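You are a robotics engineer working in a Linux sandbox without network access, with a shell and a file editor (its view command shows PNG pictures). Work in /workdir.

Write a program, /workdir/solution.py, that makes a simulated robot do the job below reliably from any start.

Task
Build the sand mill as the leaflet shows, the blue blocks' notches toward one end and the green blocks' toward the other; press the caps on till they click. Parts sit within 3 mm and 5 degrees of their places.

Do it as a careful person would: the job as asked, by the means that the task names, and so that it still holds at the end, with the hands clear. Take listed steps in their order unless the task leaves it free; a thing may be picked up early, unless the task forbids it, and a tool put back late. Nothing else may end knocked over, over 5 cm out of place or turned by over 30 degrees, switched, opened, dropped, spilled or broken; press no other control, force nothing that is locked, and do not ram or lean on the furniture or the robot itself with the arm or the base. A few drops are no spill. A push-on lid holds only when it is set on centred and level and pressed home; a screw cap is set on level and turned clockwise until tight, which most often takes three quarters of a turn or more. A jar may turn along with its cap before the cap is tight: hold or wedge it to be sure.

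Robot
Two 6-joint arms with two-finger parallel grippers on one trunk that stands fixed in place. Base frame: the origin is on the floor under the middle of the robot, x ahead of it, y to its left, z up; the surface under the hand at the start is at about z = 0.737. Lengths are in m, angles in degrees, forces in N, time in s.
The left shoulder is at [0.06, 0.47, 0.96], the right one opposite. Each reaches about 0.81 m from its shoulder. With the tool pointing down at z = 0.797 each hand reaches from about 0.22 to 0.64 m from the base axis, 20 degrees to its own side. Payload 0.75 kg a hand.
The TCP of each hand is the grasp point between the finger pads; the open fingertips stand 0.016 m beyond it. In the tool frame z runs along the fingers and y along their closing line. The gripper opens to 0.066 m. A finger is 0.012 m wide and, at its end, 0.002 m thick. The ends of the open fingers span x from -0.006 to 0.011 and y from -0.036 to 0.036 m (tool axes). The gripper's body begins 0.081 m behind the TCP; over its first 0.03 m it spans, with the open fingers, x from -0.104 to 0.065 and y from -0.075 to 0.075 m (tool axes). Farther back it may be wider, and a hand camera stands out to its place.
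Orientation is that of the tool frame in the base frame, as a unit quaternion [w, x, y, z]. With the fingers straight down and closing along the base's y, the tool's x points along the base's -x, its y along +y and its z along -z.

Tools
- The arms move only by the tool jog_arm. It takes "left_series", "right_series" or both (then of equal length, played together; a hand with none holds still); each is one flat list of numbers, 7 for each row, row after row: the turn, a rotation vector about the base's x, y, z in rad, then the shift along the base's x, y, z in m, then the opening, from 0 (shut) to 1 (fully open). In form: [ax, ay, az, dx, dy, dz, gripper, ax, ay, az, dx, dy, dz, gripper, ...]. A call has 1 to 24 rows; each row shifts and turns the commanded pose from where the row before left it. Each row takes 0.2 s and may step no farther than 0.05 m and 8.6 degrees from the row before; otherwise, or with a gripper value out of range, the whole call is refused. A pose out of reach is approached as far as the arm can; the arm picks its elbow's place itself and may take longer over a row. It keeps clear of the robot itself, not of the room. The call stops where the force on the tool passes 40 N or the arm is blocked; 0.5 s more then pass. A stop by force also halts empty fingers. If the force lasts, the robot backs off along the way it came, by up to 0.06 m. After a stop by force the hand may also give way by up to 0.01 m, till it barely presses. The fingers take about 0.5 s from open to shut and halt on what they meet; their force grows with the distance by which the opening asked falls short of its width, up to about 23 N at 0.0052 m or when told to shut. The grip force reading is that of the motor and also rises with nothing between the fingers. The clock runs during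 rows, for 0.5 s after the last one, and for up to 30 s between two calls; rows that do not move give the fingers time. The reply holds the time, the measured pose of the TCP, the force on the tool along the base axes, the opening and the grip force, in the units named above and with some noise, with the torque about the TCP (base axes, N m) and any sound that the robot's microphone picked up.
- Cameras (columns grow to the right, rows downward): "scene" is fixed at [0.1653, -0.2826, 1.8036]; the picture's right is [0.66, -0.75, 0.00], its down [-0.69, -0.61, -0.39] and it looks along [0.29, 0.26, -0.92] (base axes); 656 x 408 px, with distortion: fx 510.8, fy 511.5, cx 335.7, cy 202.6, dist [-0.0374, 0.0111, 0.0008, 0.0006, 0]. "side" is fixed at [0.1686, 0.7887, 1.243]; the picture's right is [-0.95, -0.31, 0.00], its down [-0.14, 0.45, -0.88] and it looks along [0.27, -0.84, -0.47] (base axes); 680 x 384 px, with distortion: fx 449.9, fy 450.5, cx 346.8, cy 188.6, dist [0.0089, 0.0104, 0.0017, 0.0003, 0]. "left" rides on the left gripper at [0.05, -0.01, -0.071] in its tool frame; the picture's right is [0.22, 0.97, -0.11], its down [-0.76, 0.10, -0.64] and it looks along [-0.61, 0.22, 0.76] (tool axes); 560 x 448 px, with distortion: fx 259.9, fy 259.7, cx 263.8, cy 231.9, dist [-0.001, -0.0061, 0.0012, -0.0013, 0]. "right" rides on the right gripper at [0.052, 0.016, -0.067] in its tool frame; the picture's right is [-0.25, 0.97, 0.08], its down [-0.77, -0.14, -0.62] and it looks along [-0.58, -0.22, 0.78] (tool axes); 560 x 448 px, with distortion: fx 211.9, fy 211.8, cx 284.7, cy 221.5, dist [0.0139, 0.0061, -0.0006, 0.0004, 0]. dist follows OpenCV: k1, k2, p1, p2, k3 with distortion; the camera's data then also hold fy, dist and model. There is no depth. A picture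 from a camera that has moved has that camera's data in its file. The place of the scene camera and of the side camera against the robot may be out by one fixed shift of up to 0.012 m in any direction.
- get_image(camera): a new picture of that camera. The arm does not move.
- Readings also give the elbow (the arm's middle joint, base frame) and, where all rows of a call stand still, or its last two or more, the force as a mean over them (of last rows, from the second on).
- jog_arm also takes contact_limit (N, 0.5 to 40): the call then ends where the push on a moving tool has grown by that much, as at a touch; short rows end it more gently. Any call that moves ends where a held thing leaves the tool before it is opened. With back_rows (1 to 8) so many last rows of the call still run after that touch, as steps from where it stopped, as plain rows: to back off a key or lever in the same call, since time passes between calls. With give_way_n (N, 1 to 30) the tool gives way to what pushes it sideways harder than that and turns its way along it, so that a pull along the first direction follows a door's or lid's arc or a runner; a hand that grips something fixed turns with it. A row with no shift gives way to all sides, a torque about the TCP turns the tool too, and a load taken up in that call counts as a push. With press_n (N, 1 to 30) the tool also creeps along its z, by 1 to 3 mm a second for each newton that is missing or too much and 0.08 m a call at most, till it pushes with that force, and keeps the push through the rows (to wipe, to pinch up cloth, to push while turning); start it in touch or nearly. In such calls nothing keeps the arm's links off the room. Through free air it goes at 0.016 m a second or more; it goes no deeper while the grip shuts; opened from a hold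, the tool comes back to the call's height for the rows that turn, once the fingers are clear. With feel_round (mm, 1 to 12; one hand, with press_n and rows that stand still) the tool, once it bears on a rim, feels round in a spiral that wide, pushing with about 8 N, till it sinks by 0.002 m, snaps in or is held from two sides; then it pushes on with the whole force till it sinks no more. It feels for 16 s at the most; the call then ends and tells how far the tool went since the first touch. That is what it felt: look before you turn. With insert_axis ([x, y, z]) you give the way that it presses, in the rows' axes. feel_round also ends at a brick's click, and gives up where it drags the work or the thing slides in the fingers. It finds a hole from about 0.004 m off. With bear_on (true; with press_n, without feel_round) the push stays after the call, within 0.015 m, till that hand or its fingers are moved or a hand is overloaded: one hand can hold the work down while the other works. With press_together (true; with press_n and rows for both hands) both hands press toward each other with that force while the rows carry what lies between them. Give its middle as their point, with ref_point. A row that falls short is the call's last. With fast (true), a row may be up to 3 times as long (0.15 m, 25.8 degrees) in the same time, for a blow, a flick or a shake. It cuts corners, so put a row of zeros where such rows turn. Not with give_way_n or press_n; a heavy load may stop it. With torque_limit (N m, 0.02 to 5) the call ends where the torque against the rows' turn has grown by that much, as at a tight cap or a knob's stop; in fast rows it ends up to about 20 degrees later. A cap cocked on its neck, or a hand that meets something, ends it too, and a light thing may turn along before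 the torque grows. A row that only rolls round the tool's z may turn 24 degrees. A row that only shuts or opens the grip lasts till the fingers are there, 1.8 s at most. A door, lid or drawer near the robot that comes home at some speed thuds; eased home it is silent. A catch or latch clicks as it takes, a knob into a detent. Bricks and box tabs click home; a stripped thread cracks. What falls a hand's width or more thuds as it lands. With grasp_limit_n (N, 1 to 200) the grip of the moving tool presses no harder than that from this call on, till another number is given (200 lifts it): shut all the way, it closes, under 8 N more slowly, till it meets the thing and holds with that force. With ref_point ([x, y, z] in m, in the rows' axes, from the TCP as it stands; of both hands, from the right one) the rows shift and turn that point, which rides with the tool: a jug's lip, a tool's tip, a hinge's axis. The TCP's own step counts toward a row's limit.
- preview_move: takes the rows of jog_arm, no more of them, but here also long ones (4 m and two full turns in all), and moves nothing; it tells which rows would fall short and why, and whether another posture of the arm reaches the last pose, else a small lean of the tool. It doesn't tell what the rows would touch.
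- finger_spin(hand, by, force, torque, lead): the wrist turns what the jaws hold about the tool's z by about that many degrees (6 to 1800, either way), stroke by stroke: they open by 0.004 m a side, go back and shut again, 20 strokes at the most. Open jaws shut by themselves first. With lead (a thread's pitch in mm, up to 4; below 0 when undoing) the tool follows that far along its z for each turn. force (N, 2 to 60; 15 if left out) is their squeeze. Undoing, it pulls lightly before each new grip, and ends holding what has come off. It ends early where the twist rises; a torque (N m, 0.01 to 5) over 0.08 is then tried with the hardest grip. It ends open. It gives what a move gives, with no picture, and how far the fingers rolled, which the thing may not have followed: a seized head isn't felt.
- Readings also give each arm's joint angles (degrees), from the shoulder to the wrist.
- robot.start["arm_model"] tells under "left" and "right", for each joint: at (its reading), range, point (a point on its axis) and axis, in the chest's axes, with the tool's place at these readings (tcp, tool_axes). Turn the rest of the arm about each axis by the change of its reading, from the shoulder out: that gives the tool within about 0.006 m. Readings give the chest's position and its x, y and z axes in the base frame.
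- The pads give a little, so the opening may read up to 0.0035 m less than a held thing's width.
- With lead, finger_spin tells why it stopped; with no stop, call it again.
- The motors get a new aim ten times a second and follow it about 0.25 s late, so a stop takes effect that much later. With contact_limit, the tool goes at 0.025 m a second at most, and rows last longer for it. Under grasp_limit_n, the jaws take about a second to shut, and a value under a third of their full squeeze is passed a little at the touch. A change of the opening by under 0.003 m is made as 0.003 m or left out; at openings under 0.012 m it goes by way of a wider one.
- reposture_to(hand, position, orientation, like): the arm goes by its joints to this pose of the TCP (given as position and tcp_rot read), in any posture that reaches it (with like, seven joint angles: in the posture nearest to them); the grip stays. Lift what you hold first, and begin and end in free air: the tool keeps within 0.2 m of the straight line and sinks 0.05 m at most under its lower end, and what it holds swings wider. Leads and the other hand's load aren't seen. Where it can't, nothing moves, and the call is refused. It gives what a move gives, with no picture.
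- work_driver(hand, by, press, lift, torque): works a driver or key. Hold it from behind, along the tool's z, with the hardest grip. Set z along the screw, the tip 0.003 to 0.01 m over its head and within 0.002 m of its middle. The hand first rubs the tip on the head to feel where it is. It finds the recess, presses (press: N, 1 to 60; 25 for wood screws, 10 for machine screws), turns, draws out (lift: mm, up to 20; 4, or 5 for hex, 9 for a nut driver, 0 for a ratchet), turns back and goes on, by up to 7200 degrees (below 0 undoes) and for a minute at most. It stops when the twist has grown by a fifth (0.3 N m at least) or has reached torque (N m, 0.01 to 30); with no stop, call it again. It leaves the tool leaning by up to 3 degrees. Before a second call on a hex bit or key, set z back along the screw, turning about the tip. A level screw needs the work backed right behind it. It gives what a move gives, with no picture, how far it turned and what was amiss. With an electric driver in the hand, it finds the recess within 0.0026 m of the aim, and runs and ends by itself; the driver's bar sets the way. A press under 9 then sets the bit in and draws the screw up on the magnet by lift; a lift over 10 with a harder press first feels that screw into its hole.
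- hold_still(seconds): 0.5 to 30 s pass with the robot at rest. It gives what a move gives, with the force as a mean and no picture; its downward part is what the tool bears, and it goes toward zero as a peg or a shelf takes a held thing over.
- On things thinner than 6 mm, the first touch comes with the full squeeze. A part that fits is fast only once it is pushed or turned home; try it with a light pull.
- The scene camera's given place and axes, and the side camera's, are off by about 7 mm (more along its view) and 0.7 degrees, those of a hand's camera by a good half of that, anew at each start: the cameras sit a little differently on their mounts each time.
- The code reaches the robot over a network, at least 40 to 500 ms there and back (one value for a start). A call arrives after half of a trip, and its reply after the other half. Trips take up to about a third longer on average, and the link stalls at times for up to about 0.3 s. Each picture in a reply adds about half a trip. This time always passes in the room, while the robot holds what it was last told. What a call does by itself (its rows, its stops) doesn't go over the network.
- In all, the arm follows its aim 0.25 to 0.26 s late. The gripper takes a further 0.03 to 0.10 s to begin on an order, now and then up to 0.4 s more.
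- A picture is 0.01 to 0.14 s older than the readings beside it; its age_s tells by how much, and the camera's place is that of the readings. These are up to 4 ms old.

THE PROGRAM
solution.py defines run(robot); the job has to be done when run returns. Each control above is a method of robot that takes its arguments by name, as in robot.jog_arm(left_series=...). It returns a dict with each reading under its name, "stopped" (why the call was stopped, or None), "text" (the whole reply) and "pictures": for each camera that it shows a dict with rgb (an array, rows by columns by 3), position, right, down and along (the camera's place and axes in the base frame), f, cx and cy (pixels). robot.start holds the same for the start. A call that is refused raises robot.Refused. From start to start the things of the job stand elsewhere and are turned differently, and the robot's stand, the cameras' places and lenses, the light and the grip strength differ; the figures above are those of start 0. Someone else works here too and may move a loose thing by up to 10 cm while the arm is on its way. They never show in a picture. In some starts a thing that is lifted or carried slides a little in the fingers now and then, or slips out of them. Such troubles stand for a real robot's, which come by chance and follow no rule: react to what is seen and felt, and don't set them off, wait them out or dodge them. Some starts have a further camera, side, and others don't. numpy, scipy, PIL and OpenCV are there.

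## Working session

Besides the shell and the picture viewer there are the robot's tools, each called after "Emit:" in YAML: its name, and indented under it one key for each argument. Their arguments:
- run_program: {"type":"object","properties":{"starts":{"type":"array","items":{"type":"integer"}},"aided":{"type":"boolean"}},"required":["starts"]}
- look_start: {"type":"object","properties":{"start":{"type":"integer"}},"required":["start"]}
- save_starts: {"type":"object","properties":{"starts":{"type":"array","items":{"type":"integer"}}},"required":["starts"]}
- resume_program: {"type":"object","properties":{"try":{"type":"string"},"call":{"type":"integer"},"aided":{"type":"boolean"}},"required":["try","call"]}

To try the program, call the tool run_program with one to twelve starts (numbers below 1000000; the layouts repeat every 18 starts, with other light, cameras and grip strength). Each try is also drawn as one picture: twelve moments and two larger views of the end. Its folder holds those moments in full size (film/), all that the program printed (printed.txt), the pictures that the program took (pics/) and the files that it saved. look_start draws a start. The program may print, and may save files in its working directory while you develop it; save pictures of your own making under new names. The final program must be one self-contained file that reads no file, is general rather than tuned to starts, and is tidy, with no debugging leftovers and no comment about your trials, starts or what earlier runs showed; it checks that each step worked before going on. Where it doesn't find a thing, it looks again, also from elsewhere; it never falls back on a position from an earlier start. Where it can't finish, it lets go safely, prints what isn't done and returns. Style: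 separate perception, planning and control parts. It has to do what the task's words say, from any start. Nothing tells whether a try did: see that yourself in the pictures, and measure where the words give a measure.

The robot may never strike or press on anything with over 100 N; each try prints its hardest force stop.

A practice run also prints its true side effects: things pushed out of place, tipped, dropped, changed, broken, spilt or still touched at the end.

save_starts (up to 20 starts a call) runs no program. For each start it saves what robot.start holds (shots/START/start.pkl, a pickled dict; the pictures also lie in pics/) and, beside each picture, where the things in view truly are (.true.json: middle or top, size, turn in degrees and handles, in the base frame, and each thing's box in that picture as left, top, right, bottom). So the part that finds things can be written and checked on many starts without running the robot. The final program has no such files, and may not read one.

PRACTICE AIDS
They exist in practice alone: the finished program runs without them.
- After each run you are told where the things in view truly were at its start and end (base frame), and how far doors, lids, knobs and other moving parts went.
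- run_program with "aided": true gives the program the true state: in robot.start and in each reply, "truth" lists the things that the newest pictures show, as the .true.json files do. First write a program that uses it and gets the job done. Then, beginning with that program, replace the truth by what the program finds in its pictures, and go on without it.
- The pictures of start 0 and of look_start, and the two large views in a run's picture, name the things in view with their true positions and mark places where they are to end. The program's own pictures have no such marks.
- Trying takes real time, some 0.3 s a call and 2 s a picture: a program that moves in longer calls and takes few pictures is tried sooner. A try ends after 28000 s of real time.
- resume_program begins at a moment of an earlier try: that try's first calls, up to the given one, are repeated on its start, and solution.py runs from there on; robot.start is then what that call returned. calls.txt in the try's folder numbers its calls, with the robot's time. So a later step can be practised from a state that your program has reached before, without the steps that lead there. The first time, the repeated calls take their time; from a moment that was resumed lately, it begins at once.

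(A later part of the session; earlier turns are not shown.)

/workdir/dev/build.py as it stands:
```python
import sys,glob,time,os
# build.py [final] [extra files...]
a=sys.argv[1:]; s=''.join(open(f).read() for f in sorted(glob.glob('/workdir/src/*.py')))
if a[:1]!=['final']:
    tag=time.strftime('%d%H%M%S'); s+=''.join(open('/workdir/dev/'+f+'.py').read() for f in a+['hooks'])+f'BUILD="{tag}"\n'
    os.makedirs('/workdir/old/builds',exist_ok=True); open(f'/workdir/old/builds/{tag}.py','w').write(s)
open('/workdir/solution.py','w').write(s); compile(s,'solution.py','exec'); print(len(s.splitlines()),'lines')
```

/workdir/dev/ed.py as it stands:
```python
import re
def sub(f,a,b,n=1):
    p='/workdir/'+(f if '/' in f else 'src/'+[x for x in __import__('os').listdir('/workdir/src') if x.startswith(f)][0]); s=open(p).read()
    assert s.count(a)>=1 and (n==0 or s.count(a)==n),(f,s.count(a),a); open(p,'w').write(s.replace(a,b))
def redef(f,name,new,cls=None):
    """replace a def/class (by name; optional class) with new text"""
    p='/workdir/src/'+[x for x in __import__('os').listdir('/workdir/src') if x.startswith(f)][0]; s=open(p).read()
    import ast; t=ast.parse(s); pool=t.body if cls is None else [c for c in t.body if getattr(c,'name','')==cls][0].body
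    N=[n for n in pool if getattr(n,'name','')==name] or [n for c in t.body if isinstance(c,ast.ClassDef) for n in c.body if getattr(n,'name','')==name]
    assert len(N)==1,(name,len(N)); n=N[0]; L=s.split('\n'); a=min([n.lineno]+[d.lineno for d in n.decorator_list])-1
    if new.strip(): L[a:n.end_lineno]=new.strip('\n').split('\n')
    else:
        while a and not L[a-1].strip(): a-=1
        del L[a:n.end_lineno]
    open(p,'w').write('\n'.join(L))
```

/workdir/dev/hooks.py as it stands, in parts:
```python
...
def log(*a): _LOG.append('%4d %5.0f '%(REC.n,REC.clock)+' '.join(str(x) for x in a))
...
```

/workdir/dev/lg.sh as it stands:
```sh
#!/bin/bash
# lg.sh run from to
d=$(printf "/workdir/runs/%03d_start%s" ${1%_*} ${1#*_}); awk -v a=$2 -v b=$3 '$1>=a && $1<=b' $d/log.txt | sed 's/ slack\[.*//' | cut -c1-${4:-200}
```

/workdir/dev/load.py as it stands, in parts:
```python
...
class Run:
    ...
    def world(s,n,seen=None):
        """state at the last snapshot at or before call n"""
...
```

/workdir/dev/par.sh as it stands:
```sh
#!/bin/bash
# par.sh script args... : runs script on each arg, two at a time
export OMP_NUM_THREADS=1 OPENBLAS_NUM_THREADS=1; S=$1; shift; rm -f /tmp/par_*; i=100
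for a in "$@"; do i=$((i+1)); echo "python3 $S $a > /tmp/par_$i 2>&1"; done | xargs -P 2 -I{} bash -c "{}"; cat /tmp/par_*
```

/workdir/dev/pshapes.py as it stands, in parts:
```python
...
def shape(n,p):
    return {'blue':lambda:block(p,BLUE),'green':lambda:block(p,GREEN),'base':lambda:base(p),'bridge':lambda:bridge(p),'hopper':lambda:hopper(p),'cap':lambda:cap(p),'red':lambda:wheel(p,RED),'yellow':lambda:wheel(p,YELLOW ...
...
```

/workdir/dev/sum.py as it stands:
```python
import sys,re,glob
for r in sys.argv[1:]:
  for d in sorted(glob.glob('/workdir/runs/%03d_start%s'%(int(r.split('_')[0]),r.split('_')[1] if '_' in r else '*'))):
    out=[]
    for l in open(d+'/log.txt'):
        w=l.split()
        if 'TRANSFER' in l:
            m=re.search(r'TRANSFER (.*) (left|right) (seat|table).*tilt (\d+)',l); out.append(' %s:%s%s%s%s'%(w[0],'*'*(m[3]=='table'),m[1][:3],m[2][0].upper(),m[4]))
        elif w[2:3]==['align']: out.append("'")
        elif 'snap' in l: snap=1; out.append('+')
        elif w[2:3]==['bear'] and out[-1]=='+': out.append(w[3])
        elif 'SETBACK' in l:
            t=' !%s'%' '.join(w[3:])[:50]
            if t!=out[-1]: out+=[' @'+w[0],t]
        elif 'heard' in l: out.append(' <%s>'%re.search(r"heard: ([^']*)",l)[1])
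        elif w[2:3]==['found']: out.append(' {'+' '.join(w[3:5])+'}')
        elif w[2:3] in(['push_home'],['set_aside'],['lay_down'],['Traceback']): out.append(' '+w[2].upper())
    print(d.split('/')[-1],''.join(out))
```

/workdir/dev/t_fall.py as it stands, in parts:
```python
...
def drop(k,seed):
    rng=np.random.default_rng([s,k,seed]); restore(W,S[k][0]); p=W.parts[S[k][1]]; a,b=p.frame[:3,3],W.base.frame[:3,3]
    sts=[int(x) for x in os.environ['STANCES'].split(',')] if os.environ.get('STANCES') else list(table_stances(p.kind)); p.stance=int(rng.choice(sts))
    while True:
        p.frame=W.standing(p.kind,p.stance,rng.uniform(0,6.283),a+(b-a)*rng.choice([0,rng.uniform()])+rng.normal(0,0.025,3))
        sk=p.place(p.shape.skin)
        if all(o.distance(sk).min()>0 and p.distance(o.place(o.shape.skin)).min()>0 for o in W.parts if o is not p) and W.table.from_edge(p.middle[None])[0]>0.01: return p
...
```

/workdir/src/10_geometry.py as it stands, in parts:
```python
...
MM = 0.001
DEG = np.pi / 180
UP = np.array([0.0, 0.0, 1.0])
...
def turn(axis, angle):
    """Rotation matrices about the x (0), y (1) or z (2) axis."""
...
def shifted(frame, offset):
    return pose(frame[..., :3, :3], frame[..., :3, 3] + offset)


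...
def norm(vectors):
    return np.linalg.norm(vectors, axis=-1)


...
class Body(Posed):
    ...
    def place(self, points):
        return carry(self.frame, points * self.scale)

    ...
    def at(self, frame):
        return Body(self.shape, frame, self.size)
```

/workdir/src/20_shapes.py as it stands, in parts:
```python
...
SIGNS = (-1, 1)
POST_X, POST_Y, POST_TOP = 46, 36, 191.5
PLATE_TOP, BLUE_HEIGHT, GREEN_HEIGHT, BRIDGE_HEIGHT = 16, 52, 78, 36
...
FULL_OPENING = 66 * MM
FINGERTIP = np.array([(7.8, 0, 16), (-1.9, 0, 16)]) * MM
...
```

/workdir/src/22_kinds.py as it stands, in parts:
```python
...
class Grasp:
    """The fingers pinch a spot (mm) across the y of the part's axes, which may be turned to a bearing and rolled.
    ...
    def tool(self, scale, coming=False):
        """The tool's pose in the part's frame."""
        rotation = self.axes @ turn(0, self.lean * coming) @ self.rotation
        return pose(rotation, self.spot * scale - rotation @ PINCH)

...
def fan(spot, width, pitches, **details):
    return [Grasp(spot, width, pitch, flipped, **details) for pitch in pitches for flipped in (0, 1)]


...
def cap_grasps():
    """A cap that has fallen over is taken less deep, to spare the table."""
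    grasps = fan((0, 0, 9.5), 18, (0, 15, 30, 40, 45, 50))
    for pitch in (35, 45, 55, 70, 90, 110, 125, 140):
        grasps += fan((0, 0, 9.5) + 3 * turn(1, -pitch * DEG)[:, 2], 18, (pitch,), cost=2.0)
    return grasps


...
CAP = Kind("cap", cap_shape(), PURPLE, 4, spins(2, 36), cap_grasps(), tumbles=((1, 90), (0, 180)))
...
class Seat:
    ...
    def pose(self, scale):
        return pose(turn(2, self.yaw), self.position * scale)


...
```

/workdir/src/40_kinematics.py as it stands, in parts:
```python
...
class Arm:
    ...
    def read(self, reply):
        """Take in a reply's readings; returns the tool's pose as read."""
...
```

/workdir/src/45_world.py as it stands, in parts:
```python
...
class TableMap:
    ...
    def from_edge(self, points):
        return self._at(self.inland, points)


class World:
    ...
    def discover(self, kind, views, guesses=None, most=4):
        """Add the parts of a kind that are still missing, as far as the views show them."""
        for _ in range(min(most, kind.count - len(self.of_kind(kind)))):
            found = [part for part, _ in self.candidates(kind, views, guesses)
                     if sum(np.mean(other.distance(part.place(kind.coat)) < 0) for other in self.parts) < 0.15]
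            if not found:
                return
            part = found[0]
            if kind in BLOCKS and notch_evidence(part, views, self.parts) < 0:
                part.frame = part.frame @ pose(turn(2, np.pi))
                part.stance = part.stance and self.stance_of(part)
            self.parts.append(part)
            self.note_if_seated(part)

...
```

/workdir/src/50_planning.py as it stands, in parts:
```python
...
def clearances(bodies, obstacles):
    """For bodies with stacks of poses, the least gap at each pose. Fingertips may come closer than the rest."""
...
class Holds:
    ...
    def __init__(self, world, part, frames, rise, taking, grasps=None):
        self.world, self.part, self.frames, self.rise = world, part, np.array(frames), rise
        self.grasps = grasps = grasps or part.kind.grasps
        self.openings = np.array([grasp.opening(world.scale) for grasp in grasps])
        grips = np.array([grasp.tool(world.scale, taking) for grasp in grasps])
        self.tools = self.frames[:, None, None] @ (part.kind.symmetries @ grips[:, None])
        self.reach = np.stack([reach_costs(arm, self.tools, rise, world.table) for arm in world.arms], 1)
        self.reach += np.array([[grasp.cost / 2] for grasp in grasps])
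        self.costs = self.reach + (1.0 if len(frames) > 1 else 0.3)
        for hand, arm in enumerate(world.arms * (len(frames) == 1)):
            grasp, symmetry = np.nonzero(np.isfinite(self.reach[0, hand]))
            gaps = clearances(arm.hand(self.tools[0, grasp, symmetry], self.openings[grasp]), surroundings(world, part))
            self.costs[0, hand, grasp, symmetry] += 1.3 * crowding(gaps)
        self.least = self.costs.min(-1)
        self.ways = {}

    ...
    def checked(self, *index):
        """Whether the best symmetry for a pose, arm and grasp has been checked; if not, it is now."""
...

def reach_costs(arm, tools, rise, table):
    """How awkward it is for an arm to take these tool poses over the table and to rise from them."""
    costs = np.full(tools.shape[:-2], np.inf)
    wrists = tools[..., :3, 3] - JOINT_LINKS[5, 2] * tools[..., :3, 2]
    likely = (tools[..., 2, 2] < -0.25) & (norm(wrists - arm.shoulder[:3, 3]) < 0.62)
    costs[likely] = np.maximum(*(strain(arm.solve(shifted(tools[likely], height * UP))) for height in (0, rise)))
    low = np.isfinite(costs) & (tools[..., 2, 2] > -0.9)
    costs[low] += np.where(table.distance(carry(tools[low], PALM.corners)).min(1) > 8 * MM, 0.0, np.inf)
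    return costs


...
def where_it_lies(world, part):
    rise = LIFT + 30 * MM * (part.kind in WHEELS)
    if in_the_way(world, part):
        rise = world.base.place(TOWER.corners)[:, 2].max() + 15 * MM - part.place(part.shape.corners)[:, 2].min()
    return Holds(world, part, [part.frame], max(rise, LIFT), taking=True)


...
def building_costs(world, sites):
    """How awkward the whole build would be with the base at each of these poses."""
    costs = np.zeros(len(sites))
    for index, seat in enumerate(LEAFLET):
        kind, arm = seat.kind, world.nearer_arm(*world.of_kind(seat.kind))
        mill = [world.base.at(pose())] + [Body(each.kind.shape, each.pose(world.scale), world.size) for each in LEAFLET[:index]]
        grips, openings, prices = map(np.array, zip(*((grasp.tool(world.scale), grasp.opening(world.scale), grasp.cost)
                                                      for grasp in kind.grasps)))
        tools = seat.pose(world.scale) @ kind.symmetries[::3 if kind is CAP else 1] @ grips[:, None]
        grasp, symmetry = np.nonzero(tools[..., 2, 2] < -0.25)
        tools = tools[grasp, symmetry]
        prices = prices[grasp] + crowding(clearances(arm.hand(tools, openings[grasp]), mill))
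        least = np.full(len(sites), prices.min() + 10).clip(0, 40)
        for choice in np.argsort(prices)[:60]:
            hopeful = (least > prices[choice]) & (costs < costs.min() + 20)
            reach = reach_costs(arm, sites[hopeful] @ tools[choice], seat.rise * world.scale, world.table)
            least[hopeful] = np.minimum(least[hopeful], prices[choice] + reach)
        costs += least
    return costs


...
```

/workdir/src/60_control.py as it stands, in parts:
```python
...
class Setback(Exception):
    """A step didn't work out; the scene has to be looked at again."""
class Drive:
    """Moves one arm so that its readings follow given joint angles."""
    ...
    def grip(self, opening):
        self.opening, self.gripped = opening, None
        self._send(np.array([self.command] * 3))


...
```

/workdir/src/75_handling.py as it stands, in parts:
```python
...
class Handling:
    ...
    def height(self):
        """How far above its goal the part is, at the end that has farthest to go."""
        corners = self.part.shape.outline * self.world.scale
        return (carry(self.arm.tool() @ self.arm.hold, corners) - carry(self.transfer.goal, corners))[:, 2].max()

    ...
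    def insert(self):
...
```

```bash
cd /workdir && export OMP_NUM_THREADS=1 OPENBLAS_NUM_THREADS=1; cat > /tmp/e.py <<'E'
import sys; sys.path.insert(0,'dev')
from ed import *
sub('50','''        self.reach = np.stack([reach_costs(arm, self.tools, rise, world.table) for arm in world.arms], 1)
''','''        self.reach = np.stack([reach_costs(arm, self.tools, self.openings[:, None], rise, world.table) for arm in world.arms], 1)
''')
sub('50','''def reach_costs(arm, tools, rise, table):''','''def reach_costs(arm, tools, openings, rise, table):''')
sub('50','''    likely = (tools[..., 2, 2] < -0.25) & (norm(wrists - arm.shoulder[:3, 3]) < 0.62)
''','''    tips = tools[..., 2, 3] + (tools[..., 2, :3] @ FINGERTIP.T).min(-1) - abs(tools[..., 2, 1]) * openings / 2
    likely = (tools[..., 2, 2] < -0.25) & (tips > table.level + 0.9 * MM) & (norm(wrists - arm.shoulder[:3, 3]) < 0.62)
''')
sub('50','''tools[choice], seat.rise''','''tools[choice], 0.0, seat.rise''')
sub('45','''            part = found[0]
''','''            part = found[0]
            part.frame = shifted(part.frame, max(self.level.values[0] - part.place(part.shape.corners)[:, 2].min(), 0.0) * UP)
''')
sub('dev/t_fall.py','''        sk=p.place''','''        if p.kind is CAP and p.stance==2:
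            f=p.frame; f=pose(turn(2,rng.uniform(0,6.3))@turn(1,rng.uniform(110,180)*DEG),f[:3,3]); p.frame=shifted(f,(W.table.level-p.at(f).place(p.shape.corners)[:,2].min())*UP)
        sk=p.place''')
E
python3 /tmp/e.py; rm out/stages*.pkl; (SEATS=7,10 STANCES=1,2 N=2 timeout 575 dev/par.sh dev/t_fall.py 0 1 2 3 4 5; ) | cut -c1-330
```

```text
0 *basL(3 60>60)s0 bluL(5 48>48) bluL(7 29>29) redR(4 6>4) greL(1 14>14) greL(8 40>40l) yelR(1 12>18) briR(2 0>0) capL(2 0>0) capL(3 15>15) capL(4 34>34) capL(4 34>34) hopR(1 14>14) t8
0/7/0 cap st2 [497. 274.] gap50: capL(2 0>0) t1
0/7/1 cap st2 [542. 307.] gap50: capL(2 0>0) t1
0/10/0 cap st1 [627. 178.] gap50: capL(19 22>70) t0
0/10/1 cap st1 [627. 210.] gap50: *capL(14 10>0)s1 capL(4 45>45) t7
1 *basR(1 45>45)s0 bluL(4 40>40) bluL(9 29>29) redR(4 6>9) greL(3 30>30) *greL(7 15>15)s0 greL(2 30>30) yelR(2 8>3) briR(2 0>0) capR(3 0>0) capL(4 34>34) capL(5 45>45) capL(4 34>34) hopR(1 14>14) t11
1/7/0 cap st2 [246.  62.] gap46: capL(4 34>34) t0
1/7/1 cap st2 [295.  -8.] gap7: capL(4 34>34) t1
1/10/0 cap st1 [313. 183.] gap46: capL(5 35>54) t0
1/10/1 cap st1 [291. 259.] gap46: capL(5 35>54) t0
2 *basR(2 45>45)s0 bluR(8 30>30) *bluL(12 30>30)s0 bluL(3 56>56) redR(4 0>4) greL(2 48>48) *greL(10 29>29)s0 greR(2 30>30) yelR(2 7>12) briR(2 0>0) capL(4 34>34) capL(4 34>34) capL(5 45>45) capL(5 45>45) hopR(1 0>0) t12
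2/7/0 cap st2 [287. 128.] gap46: capL(4 34>34) t1
2/7/1 cap st2 [238. 172.] gap46: capL(4 34>34) t1
2/10/0 cap st2 [319. 121.] gap46: *capL(11 10>35)s1 capL(5 35>54) t5
2/10/1 cap st2 [319. 171.] gap46: *capL(11 32>35)s1 capL(5 35>54) t4
3 *bluL(11 0>0)s0 bluL(5 56>56) *bluL(12 15>15)s0 bluL(5 56>56) redR(3 0>4) greL(3 29>29) *greL(9 30>30)s0 greL(2 29>29) yelR(1 6>1) briR(2 14>14) capL(4 45>45) capL(4 34>34) capL(4 34>34) capL(3 15>15) hopR(1 14>14) t14
3/7/0 cap st2 [430.  67.] gap16: capL(4 45>45) t1
3/7/1 cap st1 [457. 273.] gap50: capL(4 45>45) t0
3/10/0 cap st1 [343. 389.] gap50: capL(4 45>45) t0
3/10/1 cap st1 [349. 312.] gap50: capL(4 45>45) t0
4 *basL(5 45>45)s0 bluL(3 48>48) *bluL(10 14>14)s0 bluL(3 48>48) redR(4 6>4) greL(2 30>30) greL(3 40>40) yelR(2 7>17) briR(2 15>15) capL(3 0>0) capL(4 34>34) capL(4 34>34) capL(11 45>45) hopR(1 14>14) t9
4/7/0 cap st2 [463. 244.] gap46: capL(3 0>0) t1
4/7/1 cap st1 [490. 333.] gap46: capL(3 0>0) t1
4/10/0 cap st2 [563. 118.] gap46: *capL(12 46>20)s1 capL(5 45>45) t3
4/10/1 cap st2 [728. 289.] gap46: *capL(15 52>0)s1 capL(5 45>45) t3
5 *basR(1 45>45)s0 bluL(10 29>29) *bluR(14 15>15)s0 bluR(4 56>56) redR(3 0>4) greR(1 15>15) *greL(17 0>0l)s0 greL(2 40>40) yelR(1 8>18) briR(1 0>0) capL(3 15>15) capL(4 34>34) capL(4 45>45) capR(5 34>34) hopR(1 0>0) t14
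5/7/0 cap st1 [316. 112.] gap50: capL(3 15>15) t1
5/7/1 cap st1 [306.  -6.] gap8: capL(3 15>15) t1
5/10/0 cap st1 [ 649. -149.] gap50: *capR(18 50>50)s1 capR(4 35>54) t5
5/10/1 cap st1 [ 503. -156.] gap50: capR(17 22>70) t0
```

```bash
cd /workdir && export OMP_NUM_THREADS=1 OPENBLAS_NUM_THREADS=1; sed -i 's/(35, 45, 55, 70, 90, 110, 125, 140)/(35, 45, 55, 90, 110, 125, 140)/' src/22*; (SEATS=2,5,6,11 N=3 timeout 575 dev/par.sh dev/t_fall.py 0 1 2 3 4 5; ) | cut -c1-200
```

```text
0/2/0 red st2 [ 392. -157.] gap0: redR(11 48>0) t0
0/2/1 red st2 [ 312. -176.] gap4: redR(5 40>4) t0
0/2/2 red st1 [ 311. -214.] gap3: redR(4 13>4) t0
0/5/0 yel st2 [ 322. -188.] gap1: yelR(4 41>11) t1
0/5/1 yel st2 [ 404. -370.] gap5: yelR(1 46>18) t0
0/5/2 yel st1 [ 486. -294.] gap20: yelR(1 1>18) t0
0/6/0 bri st1 [ 614. -386.] gap32: *hopR(2 30>30)s0 !FAIL t3
0/6/1 bri st3 [ 571. -288.] gap50: *briR(10 29>60)s2 briR(2 59>29) t1
0/6/2 bri st3 [ 606. -381.] gap11: *briR(9 45>44)s2 briR(3 45>44) t1
0/11/0 hop st0 [ 473. -435.] gap50: hopR(1 14>14) t0
0/11/1 hop st0 [ 519. -450.] gap50: hopR(1 14>14) t0
0/11/2 hop st1 [ 546. -476.] gap50: hopR(2 14>45) t0
1/2/0 red st2 [ 356. -238.] gap5: redR(5 57>10) t0
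1/2/1 red st2 [ 260. -230.] gap6: redR(4 40>9) t0
1/2/2 red st2 [ 337. -147.] gap17: redR(4 40>9) t0
1/5/0 yel st2 [ 356. -192.] gap46: yelR(2 56>3) t0
1/5/1 yel st1 [ 321. -154.] gap31: yelR(3 10>1) t0
1/5/2 yel st2 [ 356. -136.] gap8: yelR(2 62>3) t0
1/6/0 bri st2 [ 482. -323.] gap46: briR(4 45>44) t0
1/6/1 bri st2 [ 415. -327.] gap46: briR(4 45>44) t0
1/6/2 bri st2 [ 393. -309.] gap38: briR(5 45>44) t0
1/11/0 hop st3 [ 396. -426.] gap24: !FAIL t2
1/11/1 hop st0 [ 400. -483.] gap46: hopR(1 14>14) t0
1/11/2 hop st2 [ 350. -467.] gap10: !FAIL t2
2/2/0 red st2 [ 351. -214.] gap10: redR(3 46>4) t0
2/2/1 red st1 [ 278. -202.] gap19: redR(3 25>4) t0
2/2/2 red st1 [ 303. -212.] gap10: redR(4 10>4) t0
2/5/0 yel st2 [ 303. -216.] gap16: *yelL(26 53>18)s1 yelR(2 23>18) t3
2/5/1 yel st1 [ 357. -207.] gap9: yelR(2 48>18) t0
2/5/2 yel st2 [ 334. -229.] gap2: yelR(1 41>12) t0
2/6/0 bri st0 [ 453. -276.] gap16: briR(2 0>0) t0
2/6/1 bri st0 [ 539. -330.] gap46: briR(2 0>0) t0
2/6/2 bri st1 [ 488. -299.] gap46: briR(6 59>29) t0
2/11/0 hop st2 [ 535. -532.] gap46: !FAIL t2
2/11/1 hop st1 [ 533. -543.] gap46: hopR(2 14>45) t0
2/11/2 hop st2 [ 554. -520.] gap46: !FAIL t2
3/2/0 red st2 [ 323. -204.] gap0: redR(17 46>0) t0
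3/2/1 red st2 [ 328. -203.] gap0: redR(4 40>4) t0
3/2/2 red st1 [ 302. -137.] gap2: redR(3 10>4) t1
3/5/0 yel st1 [ 401. -203.] gap6: yelR(1 1>1) t0
3/5/1 yel st2 [ 414. -317.] gap4: yelR(1 41>1) t0
3/5/2 yel st1 [ 421. -336.] gap3: yelR(1 17>1) t0
3/6/0 bri st1 [ 567. -274.] gap50: briR(11 59>30) t0
3/6/1 bri st3 [ 481. -237.] gap16: *briR(9 45>45)s2 briR(3 45>45) t2
3/6/2 bri st1 [ 538. -226.] gap37: !FAIL t2
3/11/0 hop st1 [ 536. -330.] gap50: hopR(2 14>45) t0
3/11/1 hop st2 [ 596. -519.] gap50: *hopR(29 50>70)s1 hopR(1 29>29) t3
3/11/2 hop st0 [ 514. -370.] gap50: hopR(1 14>14) t0
4/2/0 red st1 [ 428. -182.] gap1: redR(4 18>4) t0
4/2/1 red st1 [ 466. -149.] gap18: redR(4 19>4) t0
4/2/2 red st2 [ 421. -176.] gap0: redR(4 41>4) t0
4/5/0 yel st1 [ 384. -224.] gap0: yelR(1 1>17) t0
4/5/1 yel st2 [ 492. -186.] gap0: yelR(2 48>16) t0
4/5/2 yel st2 [ 447. -169.] gap8: !FAIL t9
4/6/0 bri st1 [ 634. -284.] gap46: !FAIL t1
4/6/1 bri st1 [ 640. -320.] gap46: *briR(9 59>29)s0 briR(2 0>0) t0
4/6/2 bri st0 [ 587. -226.] gap33: briR(2 0>0) t0
4/11/0 hop st3 [ 584. -388.] gap46: !FAIL t1
4/11/1 hop st1 [ 594. -459.] gap46: hopR(6 14>45) t0
4/11/2 hop st3 [ 545. -512.] gap46: !FAIL t1
5/2/0 red st2 [ 292. -308.] gap12: redR(4 46>4) t0
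5/2/1 red st2 [ 327. -304.] gap16: redR(6 54>1) t0
5/2/2 red st2 [ 285. -264.] gap3: redR(2 40>4) t0
5/5/0 yel st2 [ 306. -272.] gap14: yelR(3 44>20) t0
5/5/1 yel st2 [ 294. -256.] gap0: yelR(1 43>18) t0
5/5/2 yel st1 [ 291. -314.] gap8: yelR(1 7>18) t0
5/6/0 bri st0 [ 547. -264.] gap50: briR(1 0>0) t0
5/6/1 bri st3 [ 555. -261.] gap50: *briR(10 45>45)s2 briR(3 45>44) t3
5/6/2 bri st0 [ 519. -247.] gap50: briR(1 0>0) t0
5/11/0 hop st1 [ 469. -453.] gap50: hopR(1 29>30) t0
5/11/1 hop st3 [ 521. -353.] gap50: !FAIL t1
5/11/2 hop st2 [ 561. -468.] gap50: *hopR(28 50>70)s1 hopR(1 44>14) t4
```

```bash
cd /workdir && for a in 17_4:198 18_109:861 18_109:1007 18_109:1087 18_110:76 18_110:574 18_110:1217 18_110:1342 18_117:603; do r=${a%:*}; n=${a#*:}; echo $a $(dev/lg.sh $r $((n-6)) $n 60 | grep -v "see\|SETB\|back_out\|release\|settle" | cut -c1-45 | sed 's/miss.*//' | tr '\n' '|'); done; sed -n '/^def bridge_shape/,/^def hopper/p' src/20_shapes.py
```

```text
17_4:198 193 287 glide z795 | 195 288 grip 0.0 -> 17.9| 196 290 glide z830 | 196 290 insert| 197 290 carry_over| 198 293 ## ['stopped in row 6 (left hand): t|
18_109:861 859 1375 grip 0.0 -> 47.3| 860 1377 glide z799 | 860 1377 put_down| 861 1377 set_aside| 861 1377 lay_down|
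18_109:1007 1006 1696 grip 0.0 -> 47.5|1007 1699 ## ['stopped in row 5 (left hand): |
18_109:1087 1084 1847 grip 0.0 -> 17.8|1085 1850 glide z829 |1085 1850 insert|1086 1850 carry_over|1087 1853 ## ['stopped in row 7 (left hand): |
18_110:76 71 157 glide z839 | 73 159 glide z799 | 75 161 grip 0.0 -> 18.5| 76 163 ## ['stopped in row 6 (right hand): |
18_110:574 573 855 grip 0.0 -> 18.9| 574 858 ## ['stopped in row 7 (right hand): |
18_110:1217 1211 1593 glide z975 |1212 1598 put_down|1213 1598 carry_over|1216 1606 lay_down|1217 1608 ## ['stopped in row 1 (right hand):|
18_110:1342 1337 1745 glide z934 |
18_117:603 598 905 glide z788 | 602 908 grip 0.0 -> 12.0| 603 910 ## ['stopped in row 6 (right hand): |
def bridge_shape():
    solids = [hole(x, y, BRIDGE_HEIGHT) for x, y in POSTS]
    for sign in SIGNS:
        solids += [box((-62.5, 62.5), (sign * 26, sign * 46), (0, BRIDGE_HEIGHT), WHITE),
                   box((sign * 16, sign * 28), (-26, 26), (BRIDGE_HEIGHT - 10, BRIDGE_HEIGHT), WHITE)]
    return Shape(solids)


def hopper_shape():
```

```bash
cd /workdir && export OMP_NUM_THREADS=1 OPENBLAS_NUM_THREADS=1; cat > /tmp/e.py <<'E'
import sys; sys.path.insert(0,'dev')
from ed import *
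redef('22','bridge_grasps','''
def bridge_grasps():
    """Across a beam or a crossbar; one that lies on its side also across the upper beam's height."""
    grasps = fan((0, POST_Y, 22), 20, (-20, -10, 0, 10, 20)) + fan((22, 0, 29), 12, range(-60, 61, 15), bearing=90, cost=0.5)
    for sign in SIGNS:
        grasps += fan((-sign * 42, POST_Y, 22), 20, sign * np.array([0, 15, 30, 45, 60, 135, 150]), cost=1.0)
    return grasps + fan((0, POST_Y, BRIDGE_HEIGHT / 2), BRIDGE_HEIGHT, (-25, 0, 25), roll=-90, cost=3.0)
''')
redef('22','wheel_grasps','''
def wheel_grasps(radius):
    return [Grasp((0, 0, radius), 36, pitch, 0, lean=lean) for lean in (0, -25, 25) for pitch in range(-30, 31, 30 if lean else 6)]
''')
redef('22','hopper_grasps','''
def hopper_grasps():
    """Across the flat walls, or by one of them; one that has fallen over also by a slanted wall or the spigot."""
    grasps = fan((0, 0, 42), 55, range(-45, 46, 15)) + fan((0, 26, 42), 3, range(-45, 46, 15), cost=1.0)
    grasps += fan((41.5, 0, 48.5), 3.5, (-45, -35, 35, 45), bearing=90, roll=30, cost=4.0)
    return grasps + fan((0, 0, 30), 55, (-130, -120, -110)) + fan((0, 17, 3), 28, (120, 135, 150, 180), bearing=-90)
''')
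E
python3 /tmp/e.py; (SEATS=11 STANCES=2,3 N=3 timeout 280 dev/par.sh dev/t_fall.py 0 1 2 3 4 5; SEATS=6 STANCES=1 N=2 timeout 280 dev/par.sh dev/t_fall.py 0 3 4) | cut -c1-200
```

```text
0/11/0 hop st2 [ 473. -435.] gap50: *hopR(32 50>70)s1 hopR(2 14>44) t4
0/11/1 hop st2 [ 519. -450.] gap50: *hopR(30 50>70)s1 hopR(2 14>44) t4
0/11/2 hop st2 [ 525. -464.] gap50: *hopR(30 50>70)s1 hopR(2 14>44) t4
1/11/0 hop st3 [ 396. -426.] gap24: hopR(5 45>52) t0
1/11/1 hop st2 [ 400. -483.] gap44: !FAIL t3
1/11/2 hop st3 [ 406. -472.] gap46: hopR(10 45>52) t0
2/11/0 hop st3 [ 561. -538.] gap46: !FAIL t2
2/11/1 hop st2 [ 554. -549.] gap46: !FAIL t2
2/11/2 hop st3 [ 568. -543.] gap46: !FAIL t2
3/11/0 hop st2 [ 515. -343.] gap50: *hopR(31 50>70)s1 hopR(2 14>44) t4
3/11/1 hop st3 [ 579. -542.] gap50: !FAIL t2
3/11/2 hop st2 [ 514. -370.] gap50: !FAIL t2
4/11/0 hop st3 [ 584. -388.] gap46: !FAIL t2
4/11/1 hop st2 [ 575. -470.] gap46: !FAIL t2
4/11/2 hop st3 [ 545. -512.] gap46: !FAIL t1
5/11/0 hop st2 [ 479. -475.] gap50: *hopR(28 50>70)s1 hopR(1 29>30) t7
5/11/1 hop st3 [ 521. -353.] gap50: !FAIL t2
5/11/2 hop st3 [ 580. -447.] gap50: hopR(10 45>52) t0
0/6/0 bri st1 [ 549. -293.] gap44: *briR(6 0>0)s1 *briR(9 45>44)s0 briR(1 0>0) t2
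0/6/1 bri st1 [ 472. -158.] gap7: *briR(7 0>0)s1 *briR(10 45>45)s0 briR(1 0>0) t1
3/6/0 bri st1 [ 588. -247.] gap50: *briR(7 24>24)s1 briR(8 59>30) t2
3/6/1 bri st1 [ 524. -331.] gap50: *briR(6 0>0)s1 briR(5 59>29) t2
4/6/0 bri st1 [ 578. -217.] gap41: *briR(7 24>24)s1 *briR(10 45>45)s0 briR(2 0>0) t2
4/6/1 bri st1 [ 648. -279.] gap46: *briR(7 24>24)s1 *briR(10 45>45)s0 briR(2 0>0) t2
```

```bash
cd /workdir && (SEATS=3 STANCES=1,2 N=3 timeout 575 dev/par.sh dev/t_fall.py $(seq 0 17) ) > /tmp/o; grep -c "/3/" /tmp/o; grep '!' /tmp/o | cut -c1-200
```

```text
54
5/3/1 gre st1 [266.  84.] gap32: *greL(17 0>0l)s0 greL(2 30>30) !FAIL t8
6/3/0 gre st1 [419. 418.] gap0: greL(3 48>48) *capL(4 15>15)s0 *capL(5 15>15)s0 *capL(4 0>0)s0 !FAIL t20
6/3/1 gre st1 [438. 471.] gap51: greL(3 48>48) !FAIL t5
8/3/0 gre st2 [270.  95.] gap24: greL(4 44>44) !FAIL t7
8/3/2 gre st1 [220. 243.] gap49: greL(4 44>44) !FAIL t7
13/3/0 gre st1 [305. 145.] gap49: greL(10 40>40l) !FAIL t7
17/3/0 gre st1 [227. 220.] gap24: greL(3 45>45) *capL(5 34>34)s0 !FAIL t14
```

```bash
cd /workdir && export OMP_NUM_THREADS=1 OPENBLAS_NUM_THREADS=1; cat > /tmp/e.py <<'E'
import sys; sys.path.insert(0,'dev')
from ed import *
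sub('22','fan((0, 17, 3), 28, (120, 135, 150, 180), bearing=-90)','fan((0, 19, 1), 28, (90, 110, 135, 150, 180), bearing=-90)')
E
python3 /tmp/e.py; cat > /tmp/v.py <<'E'
import sys,os
for a in sys.argv[1:]:
    s_,k_,seed_,os.environ['STANCES']=a.split('/'); sys.argv=['',s_]; __name__='x'
    exec(open('/workdir/dev/t_fall.py').read())
    p=drop(int(k_),int(seed_)); h=where_it_lies(W,p); print(a,p.middle,p.frame[:3,2],'edge',W.table.from_edge(p.place(p.shape.outline)).min())
    for hand,arm in enumerate(W.arms):
      for g in range(len(h.grasps)):
        ok=np.isfinite(h.reach[0,hand,g])
        if ok.any() and not h.grasps[g].lean:
            T=h.tools[0,g][ok]; B=arm.hand(T,np.full(len(T),h.openings[g])); gp=clearances(B,[W.table]); i=gp.argmax()
            while np.isfinite(h.least[0,hand,g]) and not h.checked(0,hand,g): pass
            o=min((clearances(B,[x])[i],x.kind.name) for x in W.parts if x is not p)
            print('  ',hand,g,'table %.1f'%(gp[i]*1000),'self %.1f'%(clearances(B,[p])[i]*1000),'%s %.1f'%(o[1],o[0]*1000),'tilt %d'%(np.arccos(-T[i,2,2])/DEG),h.least[0,hand,g].round(1))
E
python3 /tmp/v.py 5/3/1/1,2 6/3/1/1,2 8/3/2/1,2 13/3/0/1,2 4/11/0/2,3 3/11/2/2,3
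```

```text
5/3/1/1,2 [0.27 0.08 0.75] [-0.58  0.82  0.  ] edge 0.0
   0 216 table -54.9 self 1.4 base 50.0 tilt 0 inf
   0 218 table -49.9 self 1.4 base 33.8 tilt 17 inf
   1 216 table -54.9 self 1.4 base 50.0 tilt 0 inf
   1 217 table -58.8 self 3.4 base 50.0 tilt 0 inf
   1 218 table -49.9 self 1.4 base 33.8 tilt 17 inf
   1 219 table -49.9 self 4.2 base 50.0 tilt 17 inf
6/3/1/1,2 [0.44 0.47 0.75] [0.21 0.98 0.  ] edge 0.0
   0 214 table -489.6 self 2.1 base 50.0 tilt 19 inf
   0 215 table -672.0 self 4.8 base 50.0 tilt 19 inf
   0 216 table -138.3 self 2.1 base 50.0 tilt 0 inf
   0 217 table -529.5 self 3.0 base 50.0 tilt 0 inf
   0 218 table -128.0 self 2.1 base 50.0 tilt 17 inf
   0 219 table -132.2 self 4.9 base 50.0 tilt 17 inf
8/3/2/1,2 [0.22 0.24 0.75] [-1.    0.06  0.  ] edge 0.0
   0 214 table -80.7 self 0.4 base 50.0 tilt 19 inf
   0 215 table -97.2 self 3.1 base 50.0 tilt 19 inf
   0 216 table -60.7 self 0.5 base 50.0 tilt 0 inf
   0 217 table -78.2 self 3.2 base 50.0 tilt 0 inf
   0 218 table -50.9 self 0.5 base 50.0 tilt 17 inf
   0 219 table -51.6 self 3.2 base 50.0 tilt 17 inf
13/3/0/1,2 [0.31 0.15 0.74] [-0.49  0.87  0.  ] edge 0.0
   0 216 table -55.6 self 0.5 base 49.2 tilt 0 inf
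   0 218 table -50.9 self 0.5 base 49.2 tilt 17 inf
4/11/0/2,3 [ 0.58 -0.39  0.77] [0.72 0.69 0.  ] edge 0.16552945357246848
   1 42 table 46.2 self 0.7 wheel rest 46.5 tilt 0 inf
   1 43 table 46.2 self 6.6 wheel rest 46.5 tilt 0 1.2
   1 44 table 44.9 self 4.3 wheel rest 46.5 tilt 20 1.5
   1 45 table 44.9 self 6.3 wheel rest 46.5 tilt 20 1.5
   1 46 table 44.6 self 3.5 wheel rest 46.5 tilt 45 2.5
   1 47 table 44.5 self 3.7 wheel rest 46.5 tilt 45 2.5
   1 48 table 34.3 self 3.6 wheel rest 46.5 tilt 60 3.2
   1 49 table 12.2 self 3.8 wheel rest 46.5 tilt 60 3.8
3/11/2/2,3 [ 0.51 -0.37  0.77] [ 0.  0. -1.] edge 0.19235384061671343
   1 36 table 28.1 self 8.2 wheel rest 26.4 tilt 50 5.7
   1 37 table 21.3 self 8.6 wheel rest -4.8 tilt 50 inf
   1 45 table 28.8 self 8.9 base 50.0 tilt 70 1.6
   1 46 table 50.0 self 5.2 base 50.0 tilt 44 2.1
   1 47 table 50.0 self 5.4 base 50.0 tilt 44 2.1
   1 48 table 50.0 self 5.4 base 50.0 tilt 29 2.5
   1 49 table 50.0 self 5.5 base 50.0 tilt 29 2.5
   1 50 table 50.0 self 10.8 base 50.0 tilt 0 3.5
   1 51 table 50.0 self 10.8 base 50.0 tilt 0 3.5
```

```bash
cd /workdir && export OMP_NUM_THREADS=1 OPENBLAS_NUM_THREADS=1; cat > dev/drop.py <<'E'


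# ---- practice harness: let parts fall on the way ----
_follow=Drive.follow; _RNG=[]; _DROPPED={}
def _drop_follow(d,waypoints,step=40*MM,learn=0.0):
    a=d.arm
    if not _RNG and CREW.world.table: _RNG.append(np.random.default_rng(int(CREW.world.scale*1e6)))
    if a.load and step>20*MM and _DROPPED.get(a.load.kind,0)<1 and _RNG[0].uniform()<(0.55 if a.load.kind.count==1 else 0.3):
        q=a.angles+(waypoints[0]-a.angles)*_RNG[0].uniform(0.15,0.7); _DROPPED[a.load.kind]=1
        _follow(d,[q],step); log('=== DROP',a.load.kind.name,'from height %d'%(1000*(a.load.at(a.tool()@a.hold).place(a.load.shape.corners)[:,2].min()-CREW.world.table.level)))
        d.grip(min(a.opening+8*MM,FULL_OPENING)); raise Setback('dropped')
    _follow(d,waypoints,step,learn)
Drive.follow=_drop_follow
E
python3 dev/build.py drop
```

```text
2562 lines
```

Emit:
run_program:
  starts: [109,111,112,116]
  aided: true

```text
start 109: the program ran to its end; ended at 5663 s after 2892 calls; force stops 0; side effects: none; picture: runs/021_start109/film.png
truly, at the start (base frame, m): mill base middle [0.486, -0.051, 0.835], turned -20.0 degrees; blue side block middle [0.27, 0.145, 0.77], turned -77.0 degrees; blue side block middle [0.463, 0.111, 0.77], turned -127.0 degrees; green side block middle [0.343, 0.162, 0.782], turned 119.0 degrees; green side block middle [0.597, 0.239, 0.782], turned 166.0 degrees; red paddle wheel middle [0.289, -0.307, 0.794], turned 88.0 degrees; yellow paddle wheel middle [0.286, -0.395, 0.794], turned 88.0 degrees; mill bridge middle [0.456, -0.336, 0.763], turned 135.0 degrees; sand hopper middle [0.386, -0.466, 0.772], turned 102.0 degrees; post cap middle [0.285, 0.002, 0.755], turned 178.0 degrees; post cap middle [0.398, 0.389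, 0.755], turned 0.0 degrees; post cap middle [0.568, 0.139, 0.755], turned -127.0 degrees; post cap middle [0.313, 0.288, 0.755], turned 69.0 degrees; wheel rest middle [0.287, -0.349, 0.773], turned -92.0 degrees
truly, at the end (base frame, m): mill base middle [0.329, -0.031, 0.835], turned -27.0 degrees; blue side block middle [0.344, -0.001, 0.785], turned 153.0 degrees; blue side block middle [0.315, -0.06, 0.785], turned 153.0 degrees; green side block middle [0.314, -0.061, 0.845], turned 153.0 degrees; green side block middle [0.344, -0.001, 0.845], turned 153.0 degrees; red paddle wheel middle [0.317, -0.023, 0.802], turned 153.0 degrees; yellow paddle wheel middle [0.343, -0.038, 0.874], turned 153.0 degrees; mill bridge middle [0.33, -0.031, 0.898], turned 153.0 degrees; sand hopper middle [0.386, -0.466, 0.772], turned 102.0 degrees; post cap middle [0.337, 0.011, 0.923], turned -114.0 degrees; post cap middle [0.382, -0.02, 0.923], turned -111.0 degrees; post cap middle [0.352, -0.08, 0.923], turned -162.0 degrees; post cap middle [0.306, 0.018, 0.923], turned 62.0 degrees; wheel rest middle [0.287, -0.35, 0.773], turned -92.0 degrees
truly, parts that move: sand pail handle turns from 93 (shut) to -93 (open) degrees: 93 at the start, 93 to 93 on the way, 93 at the end
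Setback: dropped
Setback: dropped
Setback: dropped
Setback: dropped
Setback: the cap has slid in the fingers
Setback: no way to fit the cap
Setback: no way to fit the cap
Setback: no way to fit the cap
Setback: no way to fit the cap
Setback: no way to fit the cap
Setback: no way to fit the cap
Setback: no way to fit the cap
Setback: no way to fit the cap
Setback: no way to fit the cap
Setback: no way to fit the cap
Not fitted: cap, hopper
cpu 287 pics 964 calls 2892 setbacks 16

start 111: the program ran to its end; ended at 1944 s after 1012 calls; force stops 0; side effects: none; picture: runs/021_start111/film.png
truly, at the start (base frame, m): mill base middle [0.394, -0.065, 0.84], turned 97.0 degrees; blue side block middle [0.309, 0.228, 0.77], turned -57.0 degrees; blue side block middle [0.393, 0.169, 0.77], turned 86.0 degrees; green side block middle [0.437, 0.218, 0.783], turned -86.0 degrees; green side block middle [0.53, 0.075, 0.783], turned -86.0 degrees; red paddle wheel middle [0.335, -0.259, 0.796], turned 95.0 degrees; yellow paddle wheel middle [0.344, -0.356, 0.796], turned 95.0 degrees; mill bridge middle [0.559, -0.313, 0.761], turned 9.0 degrees; sand hopper middle [0.563, -0.52, 0.772], turned 113.0 degrees; post cap middle [0.34, 0.495, 0.753], turned 133.0 degrees; post cap middle [0.495, 0.286, 0.753], turned 97.0 degrees; post cap middle [0.318, 0.096, 0.753], turned -173.0 degrees; post cap middle [0.556, 0.155, 0.753], turned 151.0 degrees; wheel rest middle [0.339, -0.305, 0.773], turned -85.0 degrees; leaflet middle [0.733, 0.012, 0.869], turned -83.0 degrees
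truly, at the end (base frame, m): mill base middle [0.395, -0.066, 0.84], turned 97.0 degrees; blue side block middle [0.431, -0.062, 0.786], turned 96.0 degrees; blue side block middle [0.359, -0.07, 0.786], turned 97.0 degrees; green side block middle [0.431, -0.062, 0.852], turned 97.0 degrees; green side block middle [0.358, -0.07, 0.852], turned 97.0 degrees; red paddle wheel middle [0.393, -0.05, 0.804], turned 96.0 degrees; yellow paddle wheel middle [0.397, -0.082, 0.883], turned -84.0 degrees; mill bridge middle [0.395, -0.066, 0.909], turned -83.0 degrees; sand hopper middle [0.395, -0.065, 0.948], turned -83.0 degrees; post cap middle [0.425, -0.015, 0.937], turned -81.0 degrees; post cap middle [0.436, -0.107, 0.937], turned 105.0 degrees; post cap middle [0.364, -0.116, 0.937], turned -88.0 degrees; post cap middle [0.353, -0.024, 0.937], turned 105.0 degrees; wheel rest middle [0.339, -0.308, 0.773], turned -85.0 degrees
truly, parts that move: sand pail handle turns from 93 (shut) to -93 (open) degrees: 93 at the start, 93 to 93 on the way, 93 at the end
Setback: dropped
Setback: dropped
Setback: dropped
Setback: the green block isn't where it was
Setback: left arm: the part slipped out of the fingers
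Setback: dropped
Setback: dropped
Setback: dropped
Setback: the hopper has slid too far in the fingers
The sand mill is built.
cpu 204 pics 345 calls 1012 setbacks 9

start 112: the program ran to its end; ended at 1401 s after 899 calls; force stops 0; side effects: none; picture: runs/021_start112/film.png
truly, at the start (base frame, m): mill base middle [0.508, -0.058, 0.834], turned -52.0 degrees; blue side block middle [0.619, 0.274, 0.769], turned 157.0 degrees; blue side block middle [0.351, 0.128, 0.769], turned -86.0 degrees; green side block middle [0.458, 0.168, 0.781], turned 83.0 degrees; green side block middle [0.618, 0.175, 0.781], turned -88.0 degrees; red paddle wheel middle [0.452, -0.243, 0.793], turned 89.0 degrees; yellow paddle wheel middle [0.449, -0.333, 0.793], turned 89.0 degrees; mill bridge middle [0.628, -0.306, 0.762], turned 103.0 degrees; sand hopper middle [0.565, -0.479, 0.771], turned -30.0 degrees; post cap middle [0.481, 0.322, 0.754], turned -44.0 degrees; post cap middle [0.56, 0.343, 0.754], turned -119.0 degrees; post cap middle [0.763, 0.303, 0.754], turned -21.0 degrees; post cap middle [0.356, 0.415, 0.754], turned 117.0 degrees; wheel rest middle [0.45, -0.286, 0.772], turned -91.0 degrees
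truly, at the end (base frame, m): mill base middle [0.407, -0.06, 0.834], turned -83.0 degrees; blue side block middle [0.44, -0.056, 0.784], turned 97.0 degrees; blue side block middle [0.374, -0.064, 0.784], turned 97.0 degrees; green side block middle [0.439, -0.055, 0.845], turned 97.0 degrees; green side block middle [0.374, -0.063, 0.845], turned 97.0 degrees; red paddle wheel middle [0.406, -0.045, 0.801], turned 97.0 degrees; yellow paddle wheel middle [0.407, -0.074, 0.873], turned -83.0 degrees; mill bridge middle [0.407, -0.06, 0.897], turned 97.0 degrees; sand hopper middle [0.408, -0.059, 0.933], turned 97.0 degrees; post cap middle [0.445, -0.098, 0.923], turned -63.0 degrees; post cap middle [0.379, -0.106, 0.923], turned -144.0 degrees; post cap middle [0.435, -0.013, 0.923], turned -77.0 degrees; post cap middle [0.368, -0.021, 0.923], turned -69.0 degrees; wheel rest middle [0.451, -0.285, 0.772], turned -91.0 degrees
truly, parts that move: sand pail handle turns from 93 (shut) to -93 (open) degrees: 93 at the start, 93 to 93 on the way, 93 at the end
Setback: dropped
Setback: dropped
Setback: dropped
Setback: the cap isn't where it was
Setback: the cap has slid too far in the fingers
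Setback: the cap has slid too far in the fingers
Setback: dropped
The sand mill is built.
cpu 127 pics 314 calls 899 setbacks 8

start 116: the program ran to its end; ended at 1521 s after 840 calls; force stops 0; side effects: mill pail tipped; mill pail was pushed out of place; picture: runs/021_start116/film.png
truly, at the start (base frame, m): mill base middle [0.448, -0.061, 0.839], turned 5.0 degrees; blue side block middle [0.346, 0.109, 0.77], turned -97.0 degrees; blue side block middle [0.567, 0.085, 0.77], turned -99.0 degrees; green side block middle [0.524, 0.25, 0.783], turned 81.0 degrees; green side block middle [0.277, 0.249, 0.783], turned 71.0 degrees; red paddle wheel middle [0.335, -0.236, 0.796], turned 90.0 degrees; yellow paddle wheel middle [0.336, -0.33, 0.796], turned 90.0 degrees; mill bridge middle [0.628, -0.31, 0.762], turned -86.0 degrees; sand hopper middle [0.425, -0.481, 0.772], turned 96.0 degrees; post cap middle [0.629, 0.147, 0.754], turned 37.0 degrees; post cap middle [0.627, 0.285, 0.754], turned 42.0 degrees; post cap middle [0.587, 0.19, 0.754], turned -100.0 degrees; post cap middle [0.466, 0.415, 0.754], turned -4.0 degrees; wheel rest middle [0.336, -0.28, 0.773], turned -90.0 degrees
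truly, at the end (base frame, m): mill base middle [0.371, -0.076, 0.839], turned -26.0 degrees; blue side block middle [0.356, -0.108, 0.786], turned -26.0 degrees; blue side block middle [0.387, -0.045, 0.786], turned -26.0 degrees; green side block middle [0.386, -0.044, 0.85], turned -26.0 degrees; green side block middle [0.355, -0.108, 0.85], turned -26.0 degrees; red paddle wheel middle [0.386, -0.084, 0.804], turned -26.0 degrees; yellow paddle wheel middle [0.357, -0.068, 0.88], turned -26.0 degrees; mill bridge middle [0.371, -0.076, 0.906], turned -26.0 degrees; sand hopper middle [0.371, -0.076, 0.943], turned 154.0 degrees; post cap middle [0.427, -0.065, 0.933], turned 78.0 degrees; post cap middle [0.395, -0.128, 0.933], turned 68.0 degrees; post cap middle [0.346, -0.025, 0.933], turned -102.0 degrees; post cap middle [0.314, -0.088, 0.933], turned -86.0 degrees; wheel rest middle [0.334, -0.282, 0.773], turned -89.0 degrees
truly, parts that move: sand pail handle turns from 93 (shut) to -93 (open) degrees: 93 at the start, 81.8 to 93 on the way, 89 at the end
Setback: left arm: the part slipped out of the fingers
Setback: dropped
Setback: dropped
Setback: dropped
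Setback: dropped
Setback: dropped
Setback: dropped
The sand mill is built.
cpu 160 pics 289 calls 840 setbacks 7
```

```bash
cd /workdir && python3 - <<'E'
import sys; sys.path.insert(0,'dev')
from ed import *
sub('dev/sum.py',"""        elif 'SETBACK' in l:""","""        elif '=== DROP' in l: out.append(' DROP'+w[-1])
        elif 'SETBACK dropped' in l: pass
        elif 'SETBACK' in l:""")
E
python3 dev/sum.py 21 | cut -c1-1100
```

```text
021_start109  70:*capL0 89:*basR45 111:*bluL0 DROP27 {True 1} 151:*bluL0 170:bluL47' 217:*bluL0 238:*bluL70 264:bluR48' 301:redR8 DROP143 <thud> {True 0} 336:redR4' 365:greL15'''' 432:greL14' 479:yelR12 DROP88 {True 0} 514:yelR11' 542:briR0' 577:capL34'+18 625:capL34'+24 662:capL0 DROP90 {True None} 697:capL49''''' @799 !the cap has slid in the fingers SET_ASIDE @803 !no place for the cap LAY_DOWN {False TRUE} 1026:capL0'+12 {False TRUE} @1243 !no way to fit the cap {False TRUE} @1432 !no way to fit the cap {False TRUE} @1611 !no way to fit the cap {False TRUE} @1790 !no way to fit the cap {False TRUE} @1977 !no way to fit the cap {False TRUE} @2156 !no way to fit the cap {False TRUE} @2335 !no way to fit the cap {False TRUE} @2524 !no way to fit the cap {False TRUE} @2713 !no way to fit the cap {False TRUE} @2892 !no way to fit the cap
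021_start111  70:*bluL0 90:bluL55' 133:bluR30 DROP72 {True 1} 171:*bluL17 197:bluL57' 241:redR5 DROP103 {True 0} 277:redR4' 309:greL29' 365:*greL30 385:greL29 DROP88 <thud> {True None} 418:*greL0 @421 !the green block isn't where it was {True 1} 443:*greL17 463:*greL44 @480 !left arm: the part slipped out of the fingers {True 1} 502:*greL17 525:*greL57 547:greL29'' 600:yelR2 DROP97 {True 0} 637:yelR3' 679:briR14' 714:capL45'+12 757:capL34'+12 800:capL35 DROP95 <thud> {True 0} 836:capL35'+18 868:capL14'+18 917:hopR14 DROP87 {True 0} 953:hopR15 @965 !the hopper has slid too far in the fingers SET_ASIDE 976:hopR15'
021_start112  70:*basL45 93:bluL30' 132:*bluL0 153:bluL29' 195:redR9 DROP89 {True 0} 231:redR10' 267:greL45' 303:*greL40 326:greL30' 364:yelR3 DROP91 {True 0} 400:yelR4' 430:briR15' 464:capL44'+18 503:capL34 DROP56 {True 0} 539:capL34 @543 !the cap isn't where it was {True 0} 567:capL45'+18 602:capL44 @614 !the cap has slid too far in the fingers SET_ASIDE @623 !the cap isn't where it was {True 2} 644:capL45''+18 695:*capL50 720:capL55 @737 !the cap has slid too far in the fingers SET_ASIDE 753:capL55'''+12 833:hopR14 DROP90 <thud> {True 0} 869:hopR14'
021_start116  70:*basR45 91:bluL39 @102 !left arm: the part slipped out of the fingers {True 0} 125:bluL48 DROP85 {True 0} 159:bluL39' 199:bluL47'''' 276:redR4 DROP158 <thud> {True None} 310:redR3' 341:greL39' 388:greL29 DROP68 {True 0} 426:greL29' 462:yelR13 DROP113 {True 0} 498:yelR12' 537:briR15 DROP52 {True 0} 574:briR0' 603:capL34'+12 637:capL14'+12 675:capL44'+12 710:capL34 DROP162 <thud> {True 2} 749:*capR35 770:capL44'+12 805:hopR0'
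```

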